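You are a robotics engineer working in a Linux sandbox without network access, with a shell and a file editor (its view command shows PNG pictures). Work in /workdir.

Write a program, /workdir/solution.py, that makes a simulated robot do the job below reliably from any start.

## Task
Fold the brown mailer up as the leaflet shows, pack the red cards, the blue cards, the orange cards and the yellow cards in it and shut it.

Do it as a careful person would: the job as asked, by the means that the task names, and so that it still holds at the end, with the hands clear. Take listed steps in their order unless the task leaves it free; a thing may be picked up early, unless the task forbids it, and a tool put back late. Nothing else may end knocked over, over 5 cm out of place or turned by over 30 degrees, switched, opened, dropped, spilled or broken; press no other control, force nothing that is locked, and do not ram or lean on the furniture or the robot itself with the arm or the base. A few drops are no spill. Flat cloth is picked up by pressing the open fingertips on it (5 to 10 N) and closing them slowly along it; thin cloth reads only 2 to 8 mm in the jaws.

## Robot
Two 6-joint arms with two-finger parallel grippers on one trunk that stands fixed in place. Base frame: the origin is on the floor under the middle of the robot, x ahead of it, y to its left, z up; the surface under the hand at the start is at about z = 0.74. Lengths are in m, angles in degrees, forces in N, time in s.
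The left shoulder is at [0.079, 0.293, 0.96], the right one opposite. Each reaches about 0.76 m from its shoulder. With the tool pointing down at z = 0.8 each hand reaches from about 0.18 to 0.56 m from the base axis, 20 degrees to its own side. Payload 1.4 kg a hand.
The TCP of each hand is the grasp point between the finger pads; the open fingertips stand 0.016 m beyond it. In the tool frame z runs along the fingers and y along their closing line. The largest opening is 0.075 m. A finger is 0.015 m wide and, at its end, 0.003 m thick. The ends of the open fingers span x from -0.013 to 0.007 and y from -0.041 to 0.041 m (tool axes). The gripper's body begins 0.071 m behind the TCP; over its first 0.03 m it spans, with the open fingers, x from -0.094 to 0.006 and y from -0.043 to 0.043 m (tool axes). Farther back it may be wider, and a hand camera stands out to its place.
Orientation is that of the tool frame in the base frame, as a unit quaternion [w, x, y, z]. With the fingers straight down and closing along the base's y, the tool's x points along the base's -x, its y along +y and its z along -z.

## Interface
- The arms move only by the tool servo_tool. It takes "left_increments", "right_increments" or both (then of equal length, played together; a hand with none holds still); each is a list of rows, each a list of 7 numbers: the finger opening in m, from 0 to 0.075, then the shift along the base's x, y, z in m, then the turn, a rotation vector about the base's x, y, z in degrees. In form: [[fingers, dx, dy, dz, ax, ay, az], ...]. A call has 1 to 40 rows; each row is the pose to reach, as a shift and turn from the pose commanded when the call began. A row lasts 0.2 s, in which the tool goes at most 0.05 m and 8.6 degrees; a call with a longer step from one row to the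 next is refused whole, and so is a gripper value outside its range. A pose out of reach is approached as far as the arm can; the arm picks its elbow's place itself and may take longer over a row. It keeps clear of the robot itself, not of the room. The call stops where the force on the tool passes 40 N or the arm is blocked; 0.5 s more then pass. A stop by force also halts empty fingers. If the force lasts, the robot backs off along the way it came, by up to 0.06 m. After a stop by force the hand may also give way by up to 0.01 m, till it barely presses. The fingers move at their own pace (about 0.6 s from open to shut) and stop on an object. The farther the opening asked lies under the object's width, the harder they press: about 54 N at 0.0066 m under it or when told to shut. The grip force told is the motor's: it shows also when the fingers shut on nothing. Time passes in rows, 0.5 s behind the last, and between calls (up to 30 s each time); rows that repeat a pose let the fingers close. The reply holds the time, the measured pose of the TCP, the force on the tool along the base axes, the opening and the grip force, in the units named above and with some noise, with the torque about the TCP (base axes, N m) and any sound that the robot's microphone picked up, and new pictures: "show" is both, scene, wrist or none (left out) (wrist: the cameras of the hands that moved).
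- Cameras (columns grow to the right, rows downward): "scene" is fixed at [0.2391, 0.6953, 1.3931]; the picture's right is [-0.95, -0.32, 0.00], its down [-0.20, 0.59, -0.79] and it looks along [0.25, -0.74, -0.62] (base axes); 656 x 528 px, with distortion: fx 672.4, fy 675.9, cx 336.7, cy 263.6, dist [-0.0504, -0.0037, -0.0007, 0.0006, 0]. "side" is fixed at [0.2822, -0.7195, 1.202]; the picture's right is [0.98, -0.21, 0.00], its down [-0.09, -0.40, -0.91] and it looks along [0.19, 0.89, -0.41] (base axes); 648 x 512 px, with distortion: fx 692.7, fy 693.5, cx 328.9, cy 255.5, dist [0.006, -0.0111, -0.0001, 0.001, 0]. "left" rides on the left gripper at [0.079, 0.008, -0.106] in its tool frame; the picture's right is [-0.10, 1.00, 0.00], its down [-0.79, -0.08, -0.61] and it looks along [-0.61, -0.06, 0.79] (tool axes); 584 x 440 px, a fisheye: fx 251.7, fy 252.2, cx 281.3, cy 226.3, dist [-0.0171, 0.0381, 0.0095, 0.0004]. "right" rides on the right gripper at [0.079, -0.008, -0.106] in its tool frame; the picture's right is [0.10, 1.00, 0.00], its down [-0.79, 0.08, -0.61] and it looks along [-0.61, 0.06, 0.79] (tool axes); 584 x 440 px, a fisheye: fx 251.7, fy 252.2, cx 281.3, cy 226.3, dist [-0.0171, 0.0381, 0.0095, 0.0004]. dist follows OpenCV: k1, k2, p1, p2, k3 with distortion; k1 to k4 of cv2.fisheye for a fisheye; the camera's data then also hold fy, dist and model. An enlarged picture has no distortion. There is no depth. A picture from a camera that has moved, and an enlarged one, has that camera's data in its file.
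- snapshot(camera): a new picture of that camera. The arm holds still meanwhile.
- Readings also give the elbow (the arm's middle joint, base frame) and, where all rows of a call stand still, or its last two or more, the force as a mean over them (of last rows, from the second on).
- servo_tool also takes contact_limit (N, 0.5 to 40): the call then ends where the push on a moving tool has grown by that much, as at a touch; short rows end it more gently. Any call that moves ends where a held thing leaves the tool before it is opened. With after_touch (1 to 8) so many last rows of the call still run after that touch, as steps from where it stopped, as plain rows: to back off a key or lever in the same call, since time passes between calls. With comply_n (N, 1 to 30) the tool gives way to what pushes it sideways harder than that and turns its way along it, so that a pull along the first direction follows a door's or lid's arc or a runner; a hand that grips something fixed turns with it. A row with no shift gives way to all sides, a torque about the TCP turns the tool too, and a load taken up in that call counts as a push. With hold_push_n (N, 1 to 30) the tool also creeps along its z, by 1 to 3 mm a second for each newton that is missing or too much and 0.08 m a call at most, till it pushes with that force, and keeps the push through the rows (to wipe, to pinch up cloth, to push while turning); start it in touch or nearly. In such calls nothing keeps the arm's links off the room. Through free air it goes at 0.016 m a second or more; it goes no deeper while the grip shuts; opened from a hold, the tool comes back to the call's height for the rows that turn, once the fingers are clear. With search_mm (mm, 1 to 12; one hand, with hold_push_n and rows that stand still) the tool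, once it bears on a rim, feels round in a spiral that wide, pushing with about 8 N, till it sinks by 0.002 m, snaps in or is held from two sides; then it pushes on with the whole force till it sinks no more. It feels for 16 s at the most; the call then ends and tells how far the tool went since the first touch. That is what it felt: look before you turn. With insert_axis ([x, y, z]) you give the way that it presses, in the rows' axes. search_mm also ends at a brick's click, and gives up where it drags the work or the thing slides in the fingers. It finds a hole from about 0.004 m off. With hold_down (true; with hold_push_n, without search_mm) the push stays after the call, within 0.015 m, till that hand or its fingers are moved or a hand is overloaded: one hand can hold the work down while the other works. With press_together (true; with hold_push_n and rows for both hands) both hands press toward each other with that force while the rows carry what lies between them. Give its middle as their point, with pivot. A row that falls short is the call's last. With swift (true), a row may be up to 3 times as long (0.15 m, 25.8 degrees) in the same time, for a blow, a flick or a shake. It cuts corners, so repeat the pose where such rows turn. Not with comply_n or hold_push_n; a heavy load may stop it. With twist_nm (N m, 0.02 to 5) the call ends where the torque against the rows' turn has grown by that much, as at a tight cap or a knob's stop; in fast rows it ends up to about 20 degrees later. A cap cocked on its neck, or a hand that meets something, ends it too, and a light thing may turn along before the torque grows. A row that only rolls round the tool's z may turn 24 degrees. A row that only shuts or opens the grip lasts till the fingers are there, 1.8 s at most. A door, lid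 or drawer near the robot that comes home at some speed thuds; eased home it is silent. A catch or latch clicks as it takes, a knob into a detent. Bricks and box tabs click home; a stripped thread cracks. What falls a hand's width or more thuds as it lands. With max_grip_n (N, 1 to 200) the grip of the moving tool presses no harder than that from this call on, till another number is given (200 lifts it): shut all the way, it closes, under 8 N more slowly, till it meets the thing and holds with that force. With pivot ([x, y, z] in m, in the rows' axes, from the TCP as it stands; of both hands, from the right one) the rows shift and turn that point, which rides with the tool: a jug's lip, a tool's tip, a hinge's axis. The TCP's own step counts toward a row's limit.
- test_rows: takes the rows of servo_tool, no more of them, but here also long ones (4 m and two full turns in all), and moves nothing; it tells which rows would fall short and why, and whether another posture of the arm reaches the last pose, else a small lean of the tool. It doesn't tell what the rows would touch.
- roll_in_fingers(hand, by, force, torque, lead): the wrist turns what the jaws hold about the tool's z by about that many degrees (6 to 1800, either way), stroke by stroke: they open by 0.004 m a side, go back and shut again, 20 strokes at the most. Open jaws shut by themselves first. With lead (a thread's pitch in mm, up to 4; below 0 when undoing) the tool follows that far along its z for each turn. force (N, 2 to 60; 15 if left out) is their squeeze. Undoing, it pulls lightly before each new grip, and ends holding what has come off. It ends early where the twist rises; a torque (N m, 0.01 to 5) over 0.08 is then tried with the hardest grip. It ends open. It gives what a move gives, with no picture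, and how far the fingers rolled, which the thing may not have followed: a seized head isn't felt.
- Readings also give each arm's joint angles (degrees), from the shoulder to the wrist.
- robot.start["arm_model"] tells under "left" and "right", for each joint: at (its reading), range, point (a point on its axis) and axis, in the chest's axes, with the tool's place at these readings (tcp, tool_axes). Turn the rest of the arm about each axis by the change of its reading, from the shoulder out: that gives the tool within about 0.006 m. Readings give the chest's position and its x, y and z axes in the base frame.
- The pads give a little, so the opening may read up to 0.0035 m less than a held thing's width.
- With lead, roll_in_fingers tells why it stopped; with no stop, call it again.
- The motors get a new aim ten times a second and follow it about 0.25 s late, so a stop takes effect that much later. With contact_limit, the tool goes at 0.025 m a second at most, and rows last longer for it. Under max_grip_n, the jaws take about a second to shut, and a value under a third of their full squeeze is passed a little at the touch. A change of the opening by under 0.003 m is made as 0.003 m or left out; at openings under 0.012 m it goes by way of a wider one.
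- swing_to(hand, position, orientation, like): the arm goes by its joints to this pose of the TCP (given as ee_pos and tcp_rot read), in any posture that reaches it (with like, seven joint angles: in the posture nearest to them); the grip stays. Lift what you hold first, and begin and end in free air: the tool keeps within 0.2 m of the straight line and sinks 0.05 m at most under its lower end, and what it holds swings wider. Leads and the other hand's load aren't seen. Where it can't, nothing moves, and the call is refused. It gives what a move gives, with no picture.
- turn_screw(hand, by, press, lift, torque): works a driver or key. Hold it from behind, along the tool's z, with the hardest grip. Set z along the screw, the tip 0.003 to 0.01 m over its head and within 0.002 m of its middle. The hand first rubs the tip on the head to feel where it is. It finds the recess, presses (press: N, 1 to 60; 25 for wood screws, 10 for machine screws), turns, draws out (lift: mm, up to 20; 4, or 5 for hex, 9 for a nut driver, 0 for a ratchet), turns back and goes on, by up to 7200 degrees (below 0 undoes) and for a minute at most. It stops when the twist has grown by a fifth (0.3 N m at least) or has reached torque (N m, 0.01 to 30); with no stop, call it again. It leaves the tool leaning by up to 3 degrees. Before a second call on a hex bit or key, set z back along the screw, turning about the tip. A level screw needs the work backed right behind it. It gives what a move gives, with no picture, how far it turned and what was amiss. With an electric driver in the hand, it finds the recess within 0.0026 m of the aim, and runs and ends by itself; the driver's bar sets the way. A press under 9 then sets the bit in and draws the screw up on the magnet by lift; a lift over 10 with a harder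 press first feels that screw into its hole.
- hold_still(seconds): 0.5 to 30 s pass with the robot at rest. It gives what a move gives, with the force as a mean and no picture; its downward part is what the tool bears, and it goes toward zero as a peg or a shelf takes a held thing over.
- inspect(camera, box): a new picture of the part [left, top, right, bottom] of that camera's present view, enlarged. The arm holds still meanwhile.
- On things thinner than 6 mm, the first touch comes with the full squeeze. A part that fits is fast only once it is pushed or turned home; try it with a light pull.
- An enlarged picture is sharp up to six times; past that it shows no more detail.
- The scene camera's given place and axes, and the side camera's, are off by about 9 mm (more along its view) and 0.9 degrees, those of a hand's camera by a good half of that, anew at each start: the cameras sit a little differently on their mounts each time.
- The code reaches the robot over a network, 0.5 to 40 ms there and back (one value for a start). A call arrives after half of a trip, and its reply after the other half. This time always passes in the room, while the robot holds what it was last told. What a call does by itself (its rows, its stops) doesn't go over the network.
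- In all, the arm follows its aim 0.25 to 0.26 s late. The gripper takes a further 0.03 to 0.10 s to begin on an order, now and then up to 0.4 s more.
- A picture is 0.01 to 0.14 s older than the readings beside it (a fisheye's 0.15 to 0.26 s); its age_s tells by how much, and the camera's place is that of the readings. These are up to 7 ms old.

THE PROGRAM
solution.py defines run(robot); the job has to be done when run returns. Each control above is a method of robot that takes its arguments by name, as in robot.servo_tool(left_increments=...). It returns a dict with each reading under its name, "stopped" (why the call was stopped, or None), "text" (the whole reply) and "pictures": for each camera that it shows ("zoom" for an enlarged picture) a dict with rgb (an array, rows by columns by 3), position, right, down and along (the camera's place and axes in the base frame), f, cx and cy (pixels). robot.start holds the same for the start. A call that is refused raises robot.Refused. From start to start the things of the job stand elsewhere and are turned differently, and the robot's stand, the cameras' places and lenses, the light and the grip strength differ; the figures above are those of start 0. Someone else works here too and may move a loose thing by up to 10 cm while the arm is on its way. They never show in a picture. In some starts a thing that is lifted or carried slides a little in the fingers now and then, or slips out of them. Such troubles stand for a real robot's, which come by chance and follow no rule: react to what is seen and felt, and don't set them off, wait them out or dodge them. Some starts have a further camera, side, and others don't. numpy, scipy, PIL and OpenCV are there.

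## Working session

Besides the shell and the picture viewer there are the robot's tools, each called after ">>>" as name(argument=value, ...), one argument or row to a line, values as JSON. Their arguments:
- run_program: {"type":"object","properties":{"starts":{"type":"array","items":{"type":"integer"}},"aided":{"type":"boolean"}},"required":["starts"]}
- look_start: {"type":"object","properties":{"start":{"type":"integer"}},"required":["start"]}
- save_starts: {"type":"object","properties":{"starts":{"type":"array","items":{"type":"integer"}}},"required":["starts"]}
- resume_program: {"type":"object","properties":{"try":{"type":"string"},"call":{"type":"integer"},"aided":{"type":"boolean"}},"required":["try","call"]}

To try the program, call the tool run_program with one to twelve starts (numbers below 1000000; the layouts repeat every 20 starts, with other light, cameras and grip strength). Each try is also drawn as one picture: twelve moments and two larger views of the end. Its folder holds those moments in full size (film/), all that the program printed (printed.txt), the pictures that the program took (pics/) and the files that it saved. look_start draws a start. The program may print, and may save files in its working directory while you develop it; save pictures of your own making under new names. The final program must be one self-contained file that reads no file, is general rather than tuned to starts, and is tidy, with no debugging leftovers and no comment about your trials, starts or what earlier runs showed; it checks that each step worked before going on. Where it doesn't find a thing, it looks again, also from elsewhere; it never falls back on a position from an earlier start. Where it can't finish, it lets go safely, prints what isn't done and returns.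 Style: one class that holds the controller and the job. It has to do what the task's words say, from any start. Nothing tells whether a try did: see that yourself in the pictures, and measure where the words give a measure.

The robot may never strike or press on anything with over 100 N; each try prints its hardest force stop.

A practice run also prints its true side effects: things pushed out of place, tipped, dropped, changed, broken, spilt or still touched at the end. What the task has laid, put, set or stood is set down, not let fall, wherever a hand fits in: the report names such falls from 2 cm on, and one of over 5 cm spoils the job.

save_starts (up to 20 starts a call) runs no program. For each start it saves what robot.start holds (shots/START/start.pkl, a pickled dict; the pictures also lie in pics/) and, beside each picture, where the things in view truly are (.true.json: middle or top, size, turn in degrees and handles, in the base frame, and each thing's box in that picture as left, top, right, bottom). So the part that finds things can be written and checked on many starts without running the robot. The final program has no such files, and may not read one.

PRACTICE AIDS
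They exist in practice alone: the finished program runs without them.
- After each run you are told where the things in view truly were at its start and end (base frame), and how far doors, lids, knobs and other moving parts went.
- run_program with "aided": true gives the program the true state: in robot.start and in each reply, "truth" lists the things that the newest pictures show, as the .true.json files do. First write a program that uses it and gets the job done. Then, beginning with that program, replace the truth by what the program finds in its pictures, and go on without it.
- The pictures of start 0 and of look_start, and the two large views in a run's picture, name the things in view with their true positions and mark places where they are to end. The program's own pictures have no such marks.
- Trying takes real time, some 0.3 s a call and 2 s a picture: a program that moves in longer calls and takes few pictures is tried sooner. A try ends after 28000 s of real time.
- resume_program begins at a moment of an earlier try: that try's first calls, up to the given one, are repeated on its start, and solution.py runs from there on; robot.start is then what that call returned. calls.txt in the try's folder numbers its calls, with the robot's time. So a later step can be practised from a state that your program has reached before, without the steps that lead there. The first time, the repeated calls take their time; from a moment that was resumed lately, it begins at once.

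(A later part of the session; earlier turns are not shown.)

```bash
cd /workdir && ls && wc -l src/* && cat src/00_head.py src/08_class.py src/10_arm.py
```

```text
__pycache__
b.sh
dev
mk.sh
pics
runs
shots
solution.py
src
start0
tmp
  165 src/00_head.py
  255 src/05_vision.py
    4 src/08_class.py
  183 src/10_arm.py
  122 src/20_look.py
  175 src/25_pack.py
  465 src/30_fold.py
  122 src/90_dev.py
    1 src/cfg.json
   24 src/x1.txt
 1516 total
"""Folds a roll-end mailer, packs four packs of cards in it and shuts it.

Lengths are in mm and angles in degrees, except joint angles (radians). The mailer's frame has its
origin in the middle of the base panel, u toward the lid, v to the left and w up.
"""
import re
from collections import namedtuple
from functools import partial
from itertools import islice

import cv2
import numpy as np
from scipy.optimize import least_squares, minimize
from scipy.spatial.transform import Rotation

LEFT, RIGHT = 1, -1
HAND = {LEFT: 'left', RIGHT: 'right'}
JOINTS = [0, 1, 3, 4, 5, 6]
U, V, W = np.eye(3)

SERVO_GIVE = np.radians([0.72, 0.72, 0.72, 5.3, 5.3, 5.3])  # per N m
DRIVE_GIVE = np.radians([0.0, 0.04, 0.14, 0.5, 0.5, 0.5])  # per N m, unseen by the encoders
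JOINT_LAG = np.radians([0.12, 0.3, 0.25, 0.2, 0.23, 0.14])  # from friction
BACKLASH = np.radians([0.12, 0, 0, 0, 0, 0])
LINK_WEIGHT = 9.81 * np.array([0.2, 1.47, 0.98, 0.47, 0.40, 0.75])
TIP = np.array([-3.0, 0.0, 16.0])
CORNER = np.array([3.0, 0.0, 16.0])  # of the fingertip, on the camera's side
# Balls that hold the gripper's body and its camera: x, y, z in the tool's frame, and the radius.
BULK = np.array([(90, 0, -118, 18), (45, 0, -125, 8), (-44, 0, -105, 28), (-44, 0, -135, 28), (-88, 0, -66, 10),
                 (-3, 38, -85, 10), (-3, -38, -85, 10), (-78, 35, -88, 10), (-78, -35, -88, 10)], float)
JOINT_MARGIN = np.radians([6, 6, 20, 6, 6, 6])
HALF = 1.5  # half the card's thickness
COLOURS = 'red', 'blue', 'orange', 'yellow'
PACK = np.array([34, 22.5, 9])  # half of a pack's size
PACKING_TILTS = 22, 28, 16  # of the hand, that keep it clear of the box's side walls
REACHES = 16, 12, 8, 6, 4, 3, 2, 2  # pixels searched for an edge, round by round
TABLE = 740.0
CELL = 4.0
GRID = np.stack(np.meshgrid(np.arange(80, 880, CELL), np.arange(-520, 520, CELL), TABLE, indexing='ij'), -1)[:, :, 0]

# Where a hand looks at the flat blank from: x, y, height, and how it leans out, ahead and swings.
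LOOKOUTS = [(360, 230, 130, 40, 10, 0), (400, 160, 110, 0, -25, -55), (290, 0, 130, -15, -15, -55),
            (290, -30, 160, 0, 42, 0), (290, 150, 160, -25, 42, 0), (360, 160, 110, 55, 42, 30),
            (330, 80, 110, 0, -25, 115), (480, 80, 160, -15, 5, 115), (380, 120, 140, 0, 20, 80),
            (440, 230, 110, -25, 42, 60), (440, 270, 170, 0, 15, 0), (300, 290, 170, 0, 5, 0)]

View = namedtuple('View', 'picture maps eye play')
Way = namedtuple('Way', 'pose grip push at', defaults=[np.zeros(3), TIP])
Panel = namedtuple('Panel', 'parent axis point outline')


def sin(a):
    return np.sin(np.radians(a))


def cos(a):
    return np.cos(np.radians(a))


def unit(v):
    return np.asarray(v, float) / np.linalg.norm(v)


def rot(v):
    return cv2.Rodrigues(np.asarray(v, float))[0]


def turn(axis, angle):
    return rot(np.asarray(axis) * np.radians(angle))


def rotvec(R):
    return Rotation.from_matrix(R).as_rotvec()


def pose(R, p):
    T = np.eye(4)
    T[:3, :3], T[:3, 3] = R, p
    return T


def inv(T):
    return pose(T[:3, :3].T, -T[:3, :3].T @ T[:3, 3])


def hinge(axis, point, radians):
    R = rot(np.asarray(axis) * radians)
    return pose(R, point - R @ point)


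def apply(T, P):
    return np.asarray(P, float) @ T[:3, :3].T + T[:3, 3]


def blend(A, B, t):
    R = rot(t * rotvec(B[:3, :3] @ A[:3, :3].T)) @ A[:3, :3]
    return pose(R, A[:3, 3] + t * (B[:3, 3] - A[:3, 3]))


def lean(side, out=0.0, ahead=0.0, swing=0.0):
    """Fingers down and camera toward the robot; the wrist then leans `out` to its side, the fingers
    point `ahead`, and the camera swings outward about the upright."""
    return turn(W, -side * swing) @ turn(U, -side * out) @ turn(V, 180 - ahead)


def inside(outline, P):
    x, y = P[:, 0, None], P[:, 1, None]
    a, b = outline, np.roll(outline, -1, 0)
    cross = (b[:, 0] - a[:, 0]) * (y - a[:, 1]) / (b[:, 1] - a[:, 1] + 1e-12) + a[:, 0]
    return (((a[:, 1] > y) != (b[:, 1] > y)) & (x < cross)).sum(1) % 2 == 1


def finger_points(grip, which=(1, -1)):
    """Points on the fingers' faces, in the tool's frame."""
    h = np.r_[np.arange(0, 40, 1.0), np.arange(40, 79, 3.0)][:, None]
    back = np.interp(h, [0, 48, 60, 66], [-9, -50, -72, -92])
    x = back + (3.5 - back) * np.linspace(0, 1, 7)
    thick = np.interp(h, [0, 26, 65], [2.5, 7, 23])
    faces = [np.broadcast_arrays(x, k * (grip / 2 + t), TIP[2] - h) for k in which for t in (0, thick)]
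    return np.concatenate([np.stack(f, -1).reshape(-1, 3) for f in faces])


def blank_panels():
    panels = {}

    def add(name, parent, axis, point, outline):
        panels[name] = Panel(parent, axis, np.array(point, float), np.array(outline, float))

    def mirror(points):
        return [(u, -v) for u, v in points][::-1]

    notch = [(-121.7 + 11 * cos(a), 11 * sin(a)) for a in np.linspace(90, -90, 7)]
    corner = [(278 + 20 * cos(a), 57 + 20 * sin(a)) for a in np.linspace(0, 90, 5)] + [(246.6, 77)]
    ear = [(67.3, 90), (120, 90), (117, 126), (104, 148.7), (71, 148.7), (67.3, 145)]
    half = [(61.2, 158.1), (58.5, 213.2), (46, 213.2), (43.5, 216.6), (24, 216.6), (21.5, 213.2)]
    wing = [(124, 82), (240, 82), (224, 130), (177, 130), (160, 122.3), (143, 111), (131, 98)]
    add('base', None, V, (0, 0, 0), [(-64, -93.3), (64, -93.3), (64, 93.3), (-64, 93.3)])
    add('front', 'base', V, (-64, 0, 0), [(-64, -90), (-64, 90), (-121.7, 90)] + notch + [(-121.7, -90)])
    add('back', 'base', -V, (64, 0, 0), [(64, -90), (122.3, -90), (122.3, 90), (64, 90)])
    add('lid', 'back', -V, (122.3, 0, 0), [(122.3, -82), (246.6, -82), (246.6, 82), (122.3, 82)])
    add('flap', 'lid', -V, (246.6, 0, 0), mirror(corner) + corner)
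    for s in HAND:
        for name, parent, v, outline in (
                ('back ear', 'back', 90, ear),
                ('front ear', 'front', 90, [(-u, v) for u, v in ear][::-1]),
                ('outer', 'base', 93.3, [(-65.5, 93.3), (65.5, 93.3), (65.5, 151.3), (-65.5, 151.3)]),
                ('top', ('outer', s), 151.3, [(-61.5, 151.3), (61.5, 151.3), (61.2, 158.1), (-61.2, 158.1)]),
                ('inner', ('top', s), 158.1, half + [(-u, v) for u, v in half][::-1]),
                ('wing', 'lid', 82, wing)):
            add((name, s), parent, s * U, (0, s * v, 0), outline if s > 0 else mirror(outline))
    return panels


PANELS = blank_panels()
BUILT = {**dict.fromkeys(list(PANELS)[1:], 90.0), 'lid': -72.0}


def panel_poses(angles):
    """Where each panel's flat coordinates lie in the mailer's frame, for these crease angles."""
    poses = {None: np.eye(4)}
    for name, p in PANELS.items():
        poses[name] = poses[p.parent] @ hinge(p.axis, p.point, np.radians(angles.get(name, 0)))
    return poses


class Setback(Exception):
    """A step did not work and trying again did not help."""


class MailerPacker:
    def __init__(self, robot):
        self.robot = robot
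        self.reading = robot.start
        self.arm = {s: self.load_arm(s) for s in HAND}
        self.mount = {s: inv(self.read_pose(s)) @ camera_pose(self.reading['pictures'][HAND[s]]) for s in HAND}
        self.trim = {s: np.zeros(12) for s in HAND}
        self.stand = np.eye(4)
        self.aim = {s: self.read_pose(s) for s in HAND}
        self.goal = {s: Way(self.tool(s), 1000 * self.reading[HAND[s] + '_grip_width'], np.zeros(3)) for s in HAND}
        self.drive = {s: (self.joints(s), np.zeros(6)) for s in HAND}
        self.box = np.eye(4)
        self.angles = {}
        self.packs = {}
        self.heard = []

    # ---- Kinematics ----

    def load_arm(self, s):
        start = self.robot.start
        model = start['arm_model'][HAND[s]]
        chest = pose(np.array(start['chest axes']).T, 1000 * np.array(start['chest position']))
        axes = Rotation.from_matrix(np.array(model['tool_axes']).T).as_matrix()
        return dict(at=np.radians(model['at'])[JOINTS], range=np.radians(model['range'])[JOINTS],
                    point=apply(chest, 1000 * np.array(model['point'])[JOINTS]),
                    axis=np.array([unit(model['axis'][i]) for i in JOINTS]) @ chest[:3, :3].T,
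                    tool=chest @ pose(axes, 1000 * np.array(model['tcp'])))

    def chain(self, s, q):
        """The tool's pose, and a point on and the axis of each joint."""
        arm, T, points, axes = self.arm[s], np.eye(4), [], []
        for point, axis, angle in zip(arm['point'], arm['axis'], q - arm['at']):
            points.append(T[:3, :3] @ point + T[:3, 3])
            axes.append(T[:3, :3] @ axis)
            T = T @ hinge(axis, point, angle)
        return T @ arm['tool'], np.array(points), np.array(axes)

    def solve(self, s, target, q):
        """The joint angles near q that put the tool at the target, and whether they do."""
        q = np.array(q, float)
        for _ in range(50):
            T, points, axes = self.chain(s, q)
            error = np.r_[(target[:3, 3] - T[:3, 3]) / 1000, rotvec(target[:3, :3] @ T[:3, :3].T)]
            if np.abs(error).max() < 2e-5:
                break
            J = np.vstack([np.cross(axes, T[:3, 3] - points).T / 1000, axes.T])
            step = np.linalg.solve(J.T @ J + 1e-5 * np.eye(6), J.T @ error)
            q += step * min(1, 0.4 / np.abs(step).max())
        return q, np.abs(error).max() < 1e-3

    def weight_torque(self, s, q):
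        T, P, axes = self.chain(s, q)
        centres = np.array([P[1], *(P[1:5] + P[2:6]) / 2, apply(T, [-35, 0, -100])])
        arms = np.array([LINK_WEIGHT[i:] @ (centres[i:] - P[i]) for i in range(6)]) / 1000
        return axes[:, 1] * arms[:, 0] - axes[:, 0] * arms[:, 1]

    def slack(self, s, q):
        """How far the joints truly lie from their readings."""
        return np.radians(self.trim[s][:6]) + DRIVE_GIVE * self.weight_torque(s, q)

    def read_pose(self, s):
        w, x, y, z = self.reading[HAND[s] + '_tcp_rot']
        return pose(Rotation.from_quat([x, y, z, w]).as_matrix(), 1000 * np.array(self.reading[HAND[s] + '_ee_pos']))

    def joints(self, s):
        return self.solve(s, self.read_pose(s), np.radians(self.reading[HAND[s] + '_joint angles'])[JOINTS])[0]

    def tool(self, s):
        q = self.joints(s)
        return self.stand @ self.chain(s, q + self.slack(s, q))[0]

    def tip(self, s, point=TIP):
        return apply(inv(self.box) @ self.tool(s), point)

    def load(self, s):
        """The force with which the fingertips push, from how far the joints trail their aims."""
        q = self.joints(s)
        T, points, axes = self.chain(s, q)
        levers = np.cross(axes, apply(T, TIP) - points) / 1000
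        weights = 1 / np.array([3, 3, 3, 1, 1, 1])
        torque = (self.solve(s, self.aim[s], q)[0] - self.drive[s][1] - q) / SERVO_GIVE
        return self.box[:3, :3].T @ np.linalg.lstsq(levers * weights[:, None], torque * weights, rcond=None)[0]

    def opening(self, s):
        return 1000 * self.reading[HAND[s] + '_grip_width']

    # ---- Motion ----

    def way(self, place, R, grip=0.0, point=TIP, push=(0, 0, 0)):
        """The tool's `point` at a place in the mailer's frame, pushing with a force in N."""
        return Way(self.box @ pose(R, place - R @ point), grip, self.box[:3, :3] @ push)

    def shifted(self, way, shift=(0, 0, 0), grip=None, push=(0, 0, 0)):
        R = self.box[:3, :3]
        return Way(pose(way.pose[:3, :3], way.pose[:3, 3] + R @ shift), way.grip if grip is None else grip, R @ push, way.at)

    def command(self, s, way, q):
        """The pose to ask for so that the soft arm reaches the way point and pushes as it says."""
        q, _ = self.solve(s, inv(self.stand) @ way.pose, q)
        T, points, axes = self.chain(s, q)
        torque = np.cross(axes, apply(T, way.at) - points) @ way.push / 1000
        wanted = q - self.slack(s, q) + (SERVO_GIVE + DRIVE_GIVE) * torque
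        last, lead = self.drive[s]
        self.drive[s] = wanted, np.clip(lead + 2 * (wanted - last), -JOINT_LAG, JOINT_LAG)
        return self.chain(s, sum(self.drive[s]))[0], q

    def move(self, paths, speed=120.0, rest=0, **options):
        """Runs the hands' way points side by side at a speed in mm/s; tells whether all were reached."""
        paths = {s: [self.goal[s]] + (p if isinstance(p, list) else [p]) for s, p in paths.items()}
        rows = {s: [] for s in paths}
        q = {s: self.joints(s) for s in paths}
        for i in range(1, max(map(len, paths.values()))):
            legs = {s: (p[min(i - 1, len(p) - 1)], p[min(i, len(p) - 1)]) for s, p in paths.items()}
            count = max(self.row_count(a, b, speed) for a, b in legs.values())
            for s, (a, b) in legs.items():
                for t in np.arange(1, count + 1) / count:
                    way = Way(blend(a.pose, b.pose, t), *(x + t * (y - x) for x, y in zip(a[1:], b[1:])))
                    aim, q[s] = self.command(s, way, q[s])
                    rows[s].append((aim, way.grip))
        for s in paths:
            rows[s] += rows[s][-1:] * rest
            self.goal[s] = paths[s][-1]
        return self.play(rows, options)

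    def settle(self, s, within=1.0):
        """In free air: takes out what the hand lies off its way point."""
        for _ in range(3):
            if np.linalg.norm(self.tip(s) - self.place(self.goal[s])) < within:
                break
            self.drive[s] = self.joints(s), self.drive[s][1]
            self.aim[s] = self.chain(s, sum(self.drive[s]))[0]
            self.move({s: self.goal[s]}, rest=1)

    @staticmethod
    def row_count(a, b, speed):
        shift = np.linalg.norm(b.pose[:3, 3] - a.pose[:3, 3]) + 2 * np.linalg.norm(b.push - a.push)
        angle = np.degrees(np.linalg.norm(rotvec(b.pose[:3, :3] @ a.pose[:3, :3].T)))
        return max(1, int(np.ceil(max(5 * shift / speed, angle / min(7, speed / 8), 1.5 * abs(b.grip - a.grip) / speed))))

    def play(self, rows, options):
        while any(rows.values()):
            rows, increments = self.limit_steps(rows), {}
            for s, path in rows.items():
                start, part = self.aim[s], path[:40]
                increments[HAND[s] + '_increments'] = [
                    np.r_[np.clip(grip, 0, 75) / 1000, (T[:3, 3] - start[:3, 3]) / 1000,
                          np.degrees(rotvec(T[:3, :3] @ start[:3, :3].T))].tolist() for T, grip in part]
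                self.aim[s] = part[-1][0]
            self.reading = self.robot.servo_tool(**increments, **options)
            text, done = self.reading['text'], 40
            self.heard += [line for line in text.split('\n') if 'click' in line]
            if self.reading['stopped'] or 'short by' in text:
                idle = {s: self.aim[s] for s in HAND if s not in rows and self.reading['stopped']}
                self.aim.update({s: self.read_pose(s) for s in (*rows, *idle)})
                slip = re.search(r'row (\d+).*left the tool', text)
                if not slip:
                    self.goal.update({s: Way(self.tool(s), self.goal[s].grip, np.zeros(3)) for s in (*rows, *idle)})
                    return False
                done = max(1, int(slip[1])) - 1
                rows.update({s: [(T, self.goal[s].grip)] * len(rows[-s]) for s, T in idle.items()})
            rows = {s: path[done:] for s, path in rows.items()}
        return True

    def limit_steps(self, rows):
        """Splits the rows that are longer than the robot takes."""
        last, split = {s: self.aim[s] for s in rows}, {s: [] for s in rows}
        for row in zip(*rows.values()):
            steps = [inv(last[s]) @ T for s, (T, _) in zip(rows, row)]
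            count = int(max(max(np.linalg.norm(D[:3, 3]) / 45, np.linalg.norm(rotvec(D[:3, :3])) / 0.14) for D in steps)) + 1
            for s, (T, grip) in zip(rows, row):
                split[s] += [(blend(last[s], T, (i + 1) / count), grip) for i in range(count)]
                last[s] = T
        return split

    def against(self, angles, panel, spot, R, grip=0.0, finger=(1, -1), gap=0.0):
        """The way point with the fingertip behind a spot of a panel's outer face, as deep as lets the
        finger just touch the panel."""
        T = panel_poses(angles)[panel]
        point = TIP + V * np.mean(finger) * grip / 2
        points = (finger_points(grip, finger) - point) @ R.T @ T[:3, :3] + [*spot, 0]
        depth = points[inside(PANELS[panel].outline, points), 2].max(initial=0)
        return self.way(apply(T, [*spot, -HALF - depth - gap]), R, grip, point)
```

```bash
cd /workdir && cat src/25_pack.py
```

```text
    # ---- Packs ----

    def obstacles(self, but):
        """Maps of how high things stand within reach of a finger and of the hand's bulk, without one pack."""
        things = panel_corners(self.box, self.angles) + [pack_corners(T) for colour, T in self.packs.items() if colour != but]
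        heights = np.max([self.ground] + [footprint([P]) * (P[:, 2].max() - TABLE) for P in things], 0)
        return [TABLE + cv2.dilate(heights, cv2.getStructuringElement(cv2.MORPH_ELLIPSE, (n, n))) for n in (3, 13)]

    def passable(self, s, ways, obstacles):
        """Whether the arm can go through the way points with its hand clear of things."""
        poses = [blend(a.pose, b.pose, t) for a, b in zip([self.goal[s]] + ways, ways) for t in (1 / 3, 2 / 3, 1)]
        fingers = finger_points(ways[-1].grip)[::3]
        for T in poses[::-1]:
            F, B = apply(T, fingers), apply(T, BULK[:, :3])
            if (F[:, 2] < on_map(obstacles[0], F)).any() or (B[:, 2] - BULK[:, 3] < on_map(obstacles[1], B) + 5).any():
                return False
        q, (low, high) = self.joints(s), self.arm[s]['range'].T
        for T in poses:
            q, reached = self.solve(s, T, q)
            if not reached or (np.minimum(q - low, high - q) < JOINT_MARGIN).any():
                return False
        return True

    def side_of(self, T):
        return LEFT if T[1, 3] > self.station[1, 3] else RIGHT

    def grasp(self, s, T, tilt, grip=59.0):
        """The way point with the fingers astride a pack, leaning along it."""
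        R = T[:3, :3] @ lean(s, 0, tilt)
        return Way(pose(R, apply(T, 3 * W) - R @ (TIP - 6 * W)), grip, np.zeros(3))

    def grasps(self, T, tilts, obstacles):
        """The hands, the pack's poses (it is the same after half a turn) and the tilts that would do."""
        for s in (self.side_of(T), -self.side_of(T)):
            for tilt in tilts:
                for held in sorted((T, nudged(T, 180 * np.r_[0, 0, 0, W])), key=lambda T: -T[0, 0] + s * T[1, 0]):
                    if self.passable(s, self.route(s, self.grasp(s, held, tilt), 150), obstacles):
                        yield s, held, tilt

    def busy(self):
        """Where the blank and the hands need the table while the mailer is folded."""
        x, y = self.near[:2, 3]
        zones = (200, 468, -228, 228), (360, 420, -262, 262), (200, 515, -158, 158), (200, x + 325, -155, 0), (200, 800, -120, 120)
        sweep = [P for t in np.linspace(0, 1, 5) for P in panel_corners(blend(self.box, self.station, t), self.angles)]
        return footprint([[(a, y + b) for a in zone[:2] for b in zone[2:]] for zone in zones] + sweep) > 0

    def spots(self, colour, T, taken, toward):
        """Poses for a pack on the free table: near a point, and turned so that the hand can lean outward."""
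        others = footprint([pack_corners(P) for name, P in self.packs.items() if name != colour])
        free = grown(self.table, -4) & ~grown(self.ground > 0, 6) & ~grown(others, 14) & ~grown(taken, 7)
        outline = PACK * [(x, y, 0) for x in np.linspace(-1, 1, 7) for y in (-1, 0, 1)]
        places, found = GRID[::2, ::2][free[::2, ::2]] + PACK[2] * W, []
        for swing in range(-30, 91, 15):
            R = turn(W, -self.side_of(T) * swing)
            fit = places[on_map(free, places[:, None] + outline @ R.T).all(1)]
            cost = np.linalg.norm(fit[:, :2] - toward, axis=1) + 0.3 * abs(swing) + np.maximum(0, fit[:, 0] - 580 + abs(swing))
            found += [(cost[i], pose(R, fit[i])) for i in np.argsort(cost)[:150:6]]
        return [P for _, P in sorted(found, key=lambda spot: spot[0])]

    def pick(self, colour, s, held, tilt):
        """Tells whether the pack was still there and is now in the fingers."""
        self.make_room(s)
        self.move({s: self.route(s, self.shifted(self.grasp(s, held, tilt), 55 * W), 150)}, speed=160, rest=1)
        if not self.find_packs([self.view(s)], [colour]):
            return False
        T = self.packs[colour]
        T = T if T[:3, 0] @ held[:3, 0] > 0 else nudged(T, 180 * np.r_[0, 0, 0, W])
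        self.note('pick', colour, s, tilt, (T - held)[:2, 3])
        if np.linalg.norm(apply(T, 30 * U) - apply(held, 30 * U)) > 12:
            return False
        self.move({s: self.shifted(self.grasp(s, T, tilt), 18 * W)}, speed=80, rest=1)
        self.settle(s)
        self.move({s: self.grasp(s, T, tilt)}, speed=50, rest=1)
        self.move({s: self.grasp(s, T, tilt, 0)}, speed=400, rest=6, max_grip_n=12)
        if not self.holds_pack(s):
            self.let_go(s)
            return False
        self.move({s: self.shifted(self.goal[s], 26 * W)}, speed=60)
        return True

    def holds_pack(self, s):
        self.note('opening', self.opening(s))
        return 38 < self.opening(s) < 52

    def set_down(self, s, carry, down):
        """Carries a pack through the way points, and lays it down unless it has left the fingers."""
        self.move({s: carry}, speed=100, rest=1)
        if self.holds_pack(s):
            self.settle(s)
            self.move({s: down + [self.shifted(down[-1], push=-1.5 * W)]}, speed=40, rest=1)
        self.let_go(s)

    def let_go(self, s):
        free = self.shifted(self.goal[s], grip=52)
        self.move({s: free}, speed=400, rest=3, max_grip_n=200)
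        self.move({s: free._replace(pose=free.pose @ pose(np.eye(3), -70 * W))}, speed=70)

    def shift_pack(self, colour, taken, toward):
        """Moves a pack off the taken part of the table, toward a point. Tells whether there was a way."""
        obstacles = self.obstacles(colour)
        grasps = list(islice(self.grasps(self.packs[colour], (22, 30, 10, 37, 0, -12), obstacles), 3))
        for s, held, tilt in grasps:
            reach = self.route(s, self.grasp(s, held, tilt), 150)
            for spot in self.spots(colour, held, taken, toward):
                down = self.grasp(s, spot, tilt)
                if self.passable(s, reach + [self.shifted(way, 26 * W) for way in (reach[-1], down)] + [down], obstacles):
                    self.note('shift', colour, held[:2, 3], spot[:2, 3], np.degrees(rotvec(spot[:3, :3])[2]))
                    if self.pick(colour, s, held, tilt):
                        self.set_down(s, [self.shifted(down, rise * W, 0) for rise in (26, 10)], [down._replace(grip=0)])
                        self.packs[colour] = spot
                    return True
        return not grasps and self.drag_pack(colour, obstacles)

    def drag_pack(self, colour, obstacles):
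        """Draws a pack that no hand can grasp into the open with a fingertip. Tells whether there was a way."""
        T = self.packs[colour]
        s, goals = self.side_of(T), [nudged(T, [*far * turn(W, a)[0], 0, 0, 0]) for far in (30, 55, 80, 110) for a in range(0, 360, 20)]
        for goal in sorted(goals, key=lambda P: np.linalg.norm(P[:2, 3] - self.handy(s))):
            track = footprint([np.r_[pack_corners(T), pack_corners(goal)]]) > grown(footprint([pack_corners(T)]), 8)
            if (obstacles[0][track] > TABLE).any() or not self.table[track].all():
                continue
            for tilt in ((0, 25, 0), (0, 42, 0), (0, 25, 70), (-35, 20, 90), (-50, 20, 90)):
                R = lean(s, *tilt)
                on, there = (Way(pose(R, apply(P, PACK[2] * W) - R @ TIP), 0, np.zeros(3)) for P in (T, goal))
                reach = self.route(s, self.shifted(on, 10 * W), 150)
                if self.passable(s, reach + [self.shifted(there, 10 * W)], obstacles):
                    self.note('drag', colour, T[:2, 3], goal[:2, 3], tilt)
                    pull = 3 * unit((goal - T)[:3, 3]) - 6 * W
                    self.make_room(s)
                    self.move({s: reach}, speed=160)
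                    self.move({s: [on, on._replace(push=-6 * W), on._replace(push=pull), there._replace(push=pull), there, there, self.shifted(there, 30 * W)]}, speed=50)
                    self.packs[colour] = goal
                    return True
        return False

    def handy(self, s):
        """Where a hand picks up best."""
        return 430, self.station[1, 3] + s * 200

    def clear_table(self):
        """Moves the packs that lie in the way of the folding; where there is no room, first their neighbours."""
        spare = set(self.packs)
        for _ in range(10):
            busy, packs = self.busy(), sorted(self.packs.items(), key=lambda pack: -pack[1][0, 3])
            crowding = {colour: T for colour, T in packs if (busy & footprint([pack_corners(T)])).any()}
            moves = [(colour, T[:2, 3]) for colour, T in crowding.items()]
            moves += [(colour, (600, 400 * self.side_of(T))) for colour, T in packs
                      if colour in spare - set(crowding) and self.side_of(T) in map(self.side_of, crowding.values())]
            moved = next((colour for colour, toward in moves if self.shift_pack(colour, busy, toward)), None)
            if not moved:
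                self.note('left crowding', list(crowding)) if crowding else 0
                return
            spare -= {moved} - set(crowding)
            self.look()

    def in_box(self, colour):
        return (np.abs(apply(inv(self.box), self.packs[colour][:3, 3])[:2]) < (60, 80)).all()

    def pack(self, colour):
        """Lays a pack in its quarter of the box. The hand leans away from the nearer wall to keep its fingers off it."""
        u, roll = (30, -16) if COLOURS.index(colour) < 2 else (-26, 11)
        side = (LEFT, RIGHT)[COLOURS.index(colour) % 2]
        for s, held, tilt in self.grasps(self.packs[colour], PACKING_TILTS, self.obstacles(colour)):
            def at(u, v, rise, roll=roll):
                T = pose(turn(V, roll) @ turn(W, -s * 90), [u, v, HALF + PACK[2] * cos(roll) + PACK[1] * sin(abs(roll)) + rise])
                return self.grasp(s, self.box @ T, tilt, 0)

            if self.pick(colour, s, held, tilt):
                carry = [at(0, s * 200, 26, 0), at(0, s * 160, 66, 0), at(u / 2, side * 41, 66), at(u, side * 41, 24)]
                self.set_down(s, carry, [at(u, side * 41, 4), at(u, side * 36, 0)])
                self.packs[colour] = self.box @ pose(turn(W, 90), [u, side * 36, PACK[2]]) if MOCK else self.packs[colour]
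                self.peek('laid', half=110, at=(0, 0, 30))
            return True
        return False
```

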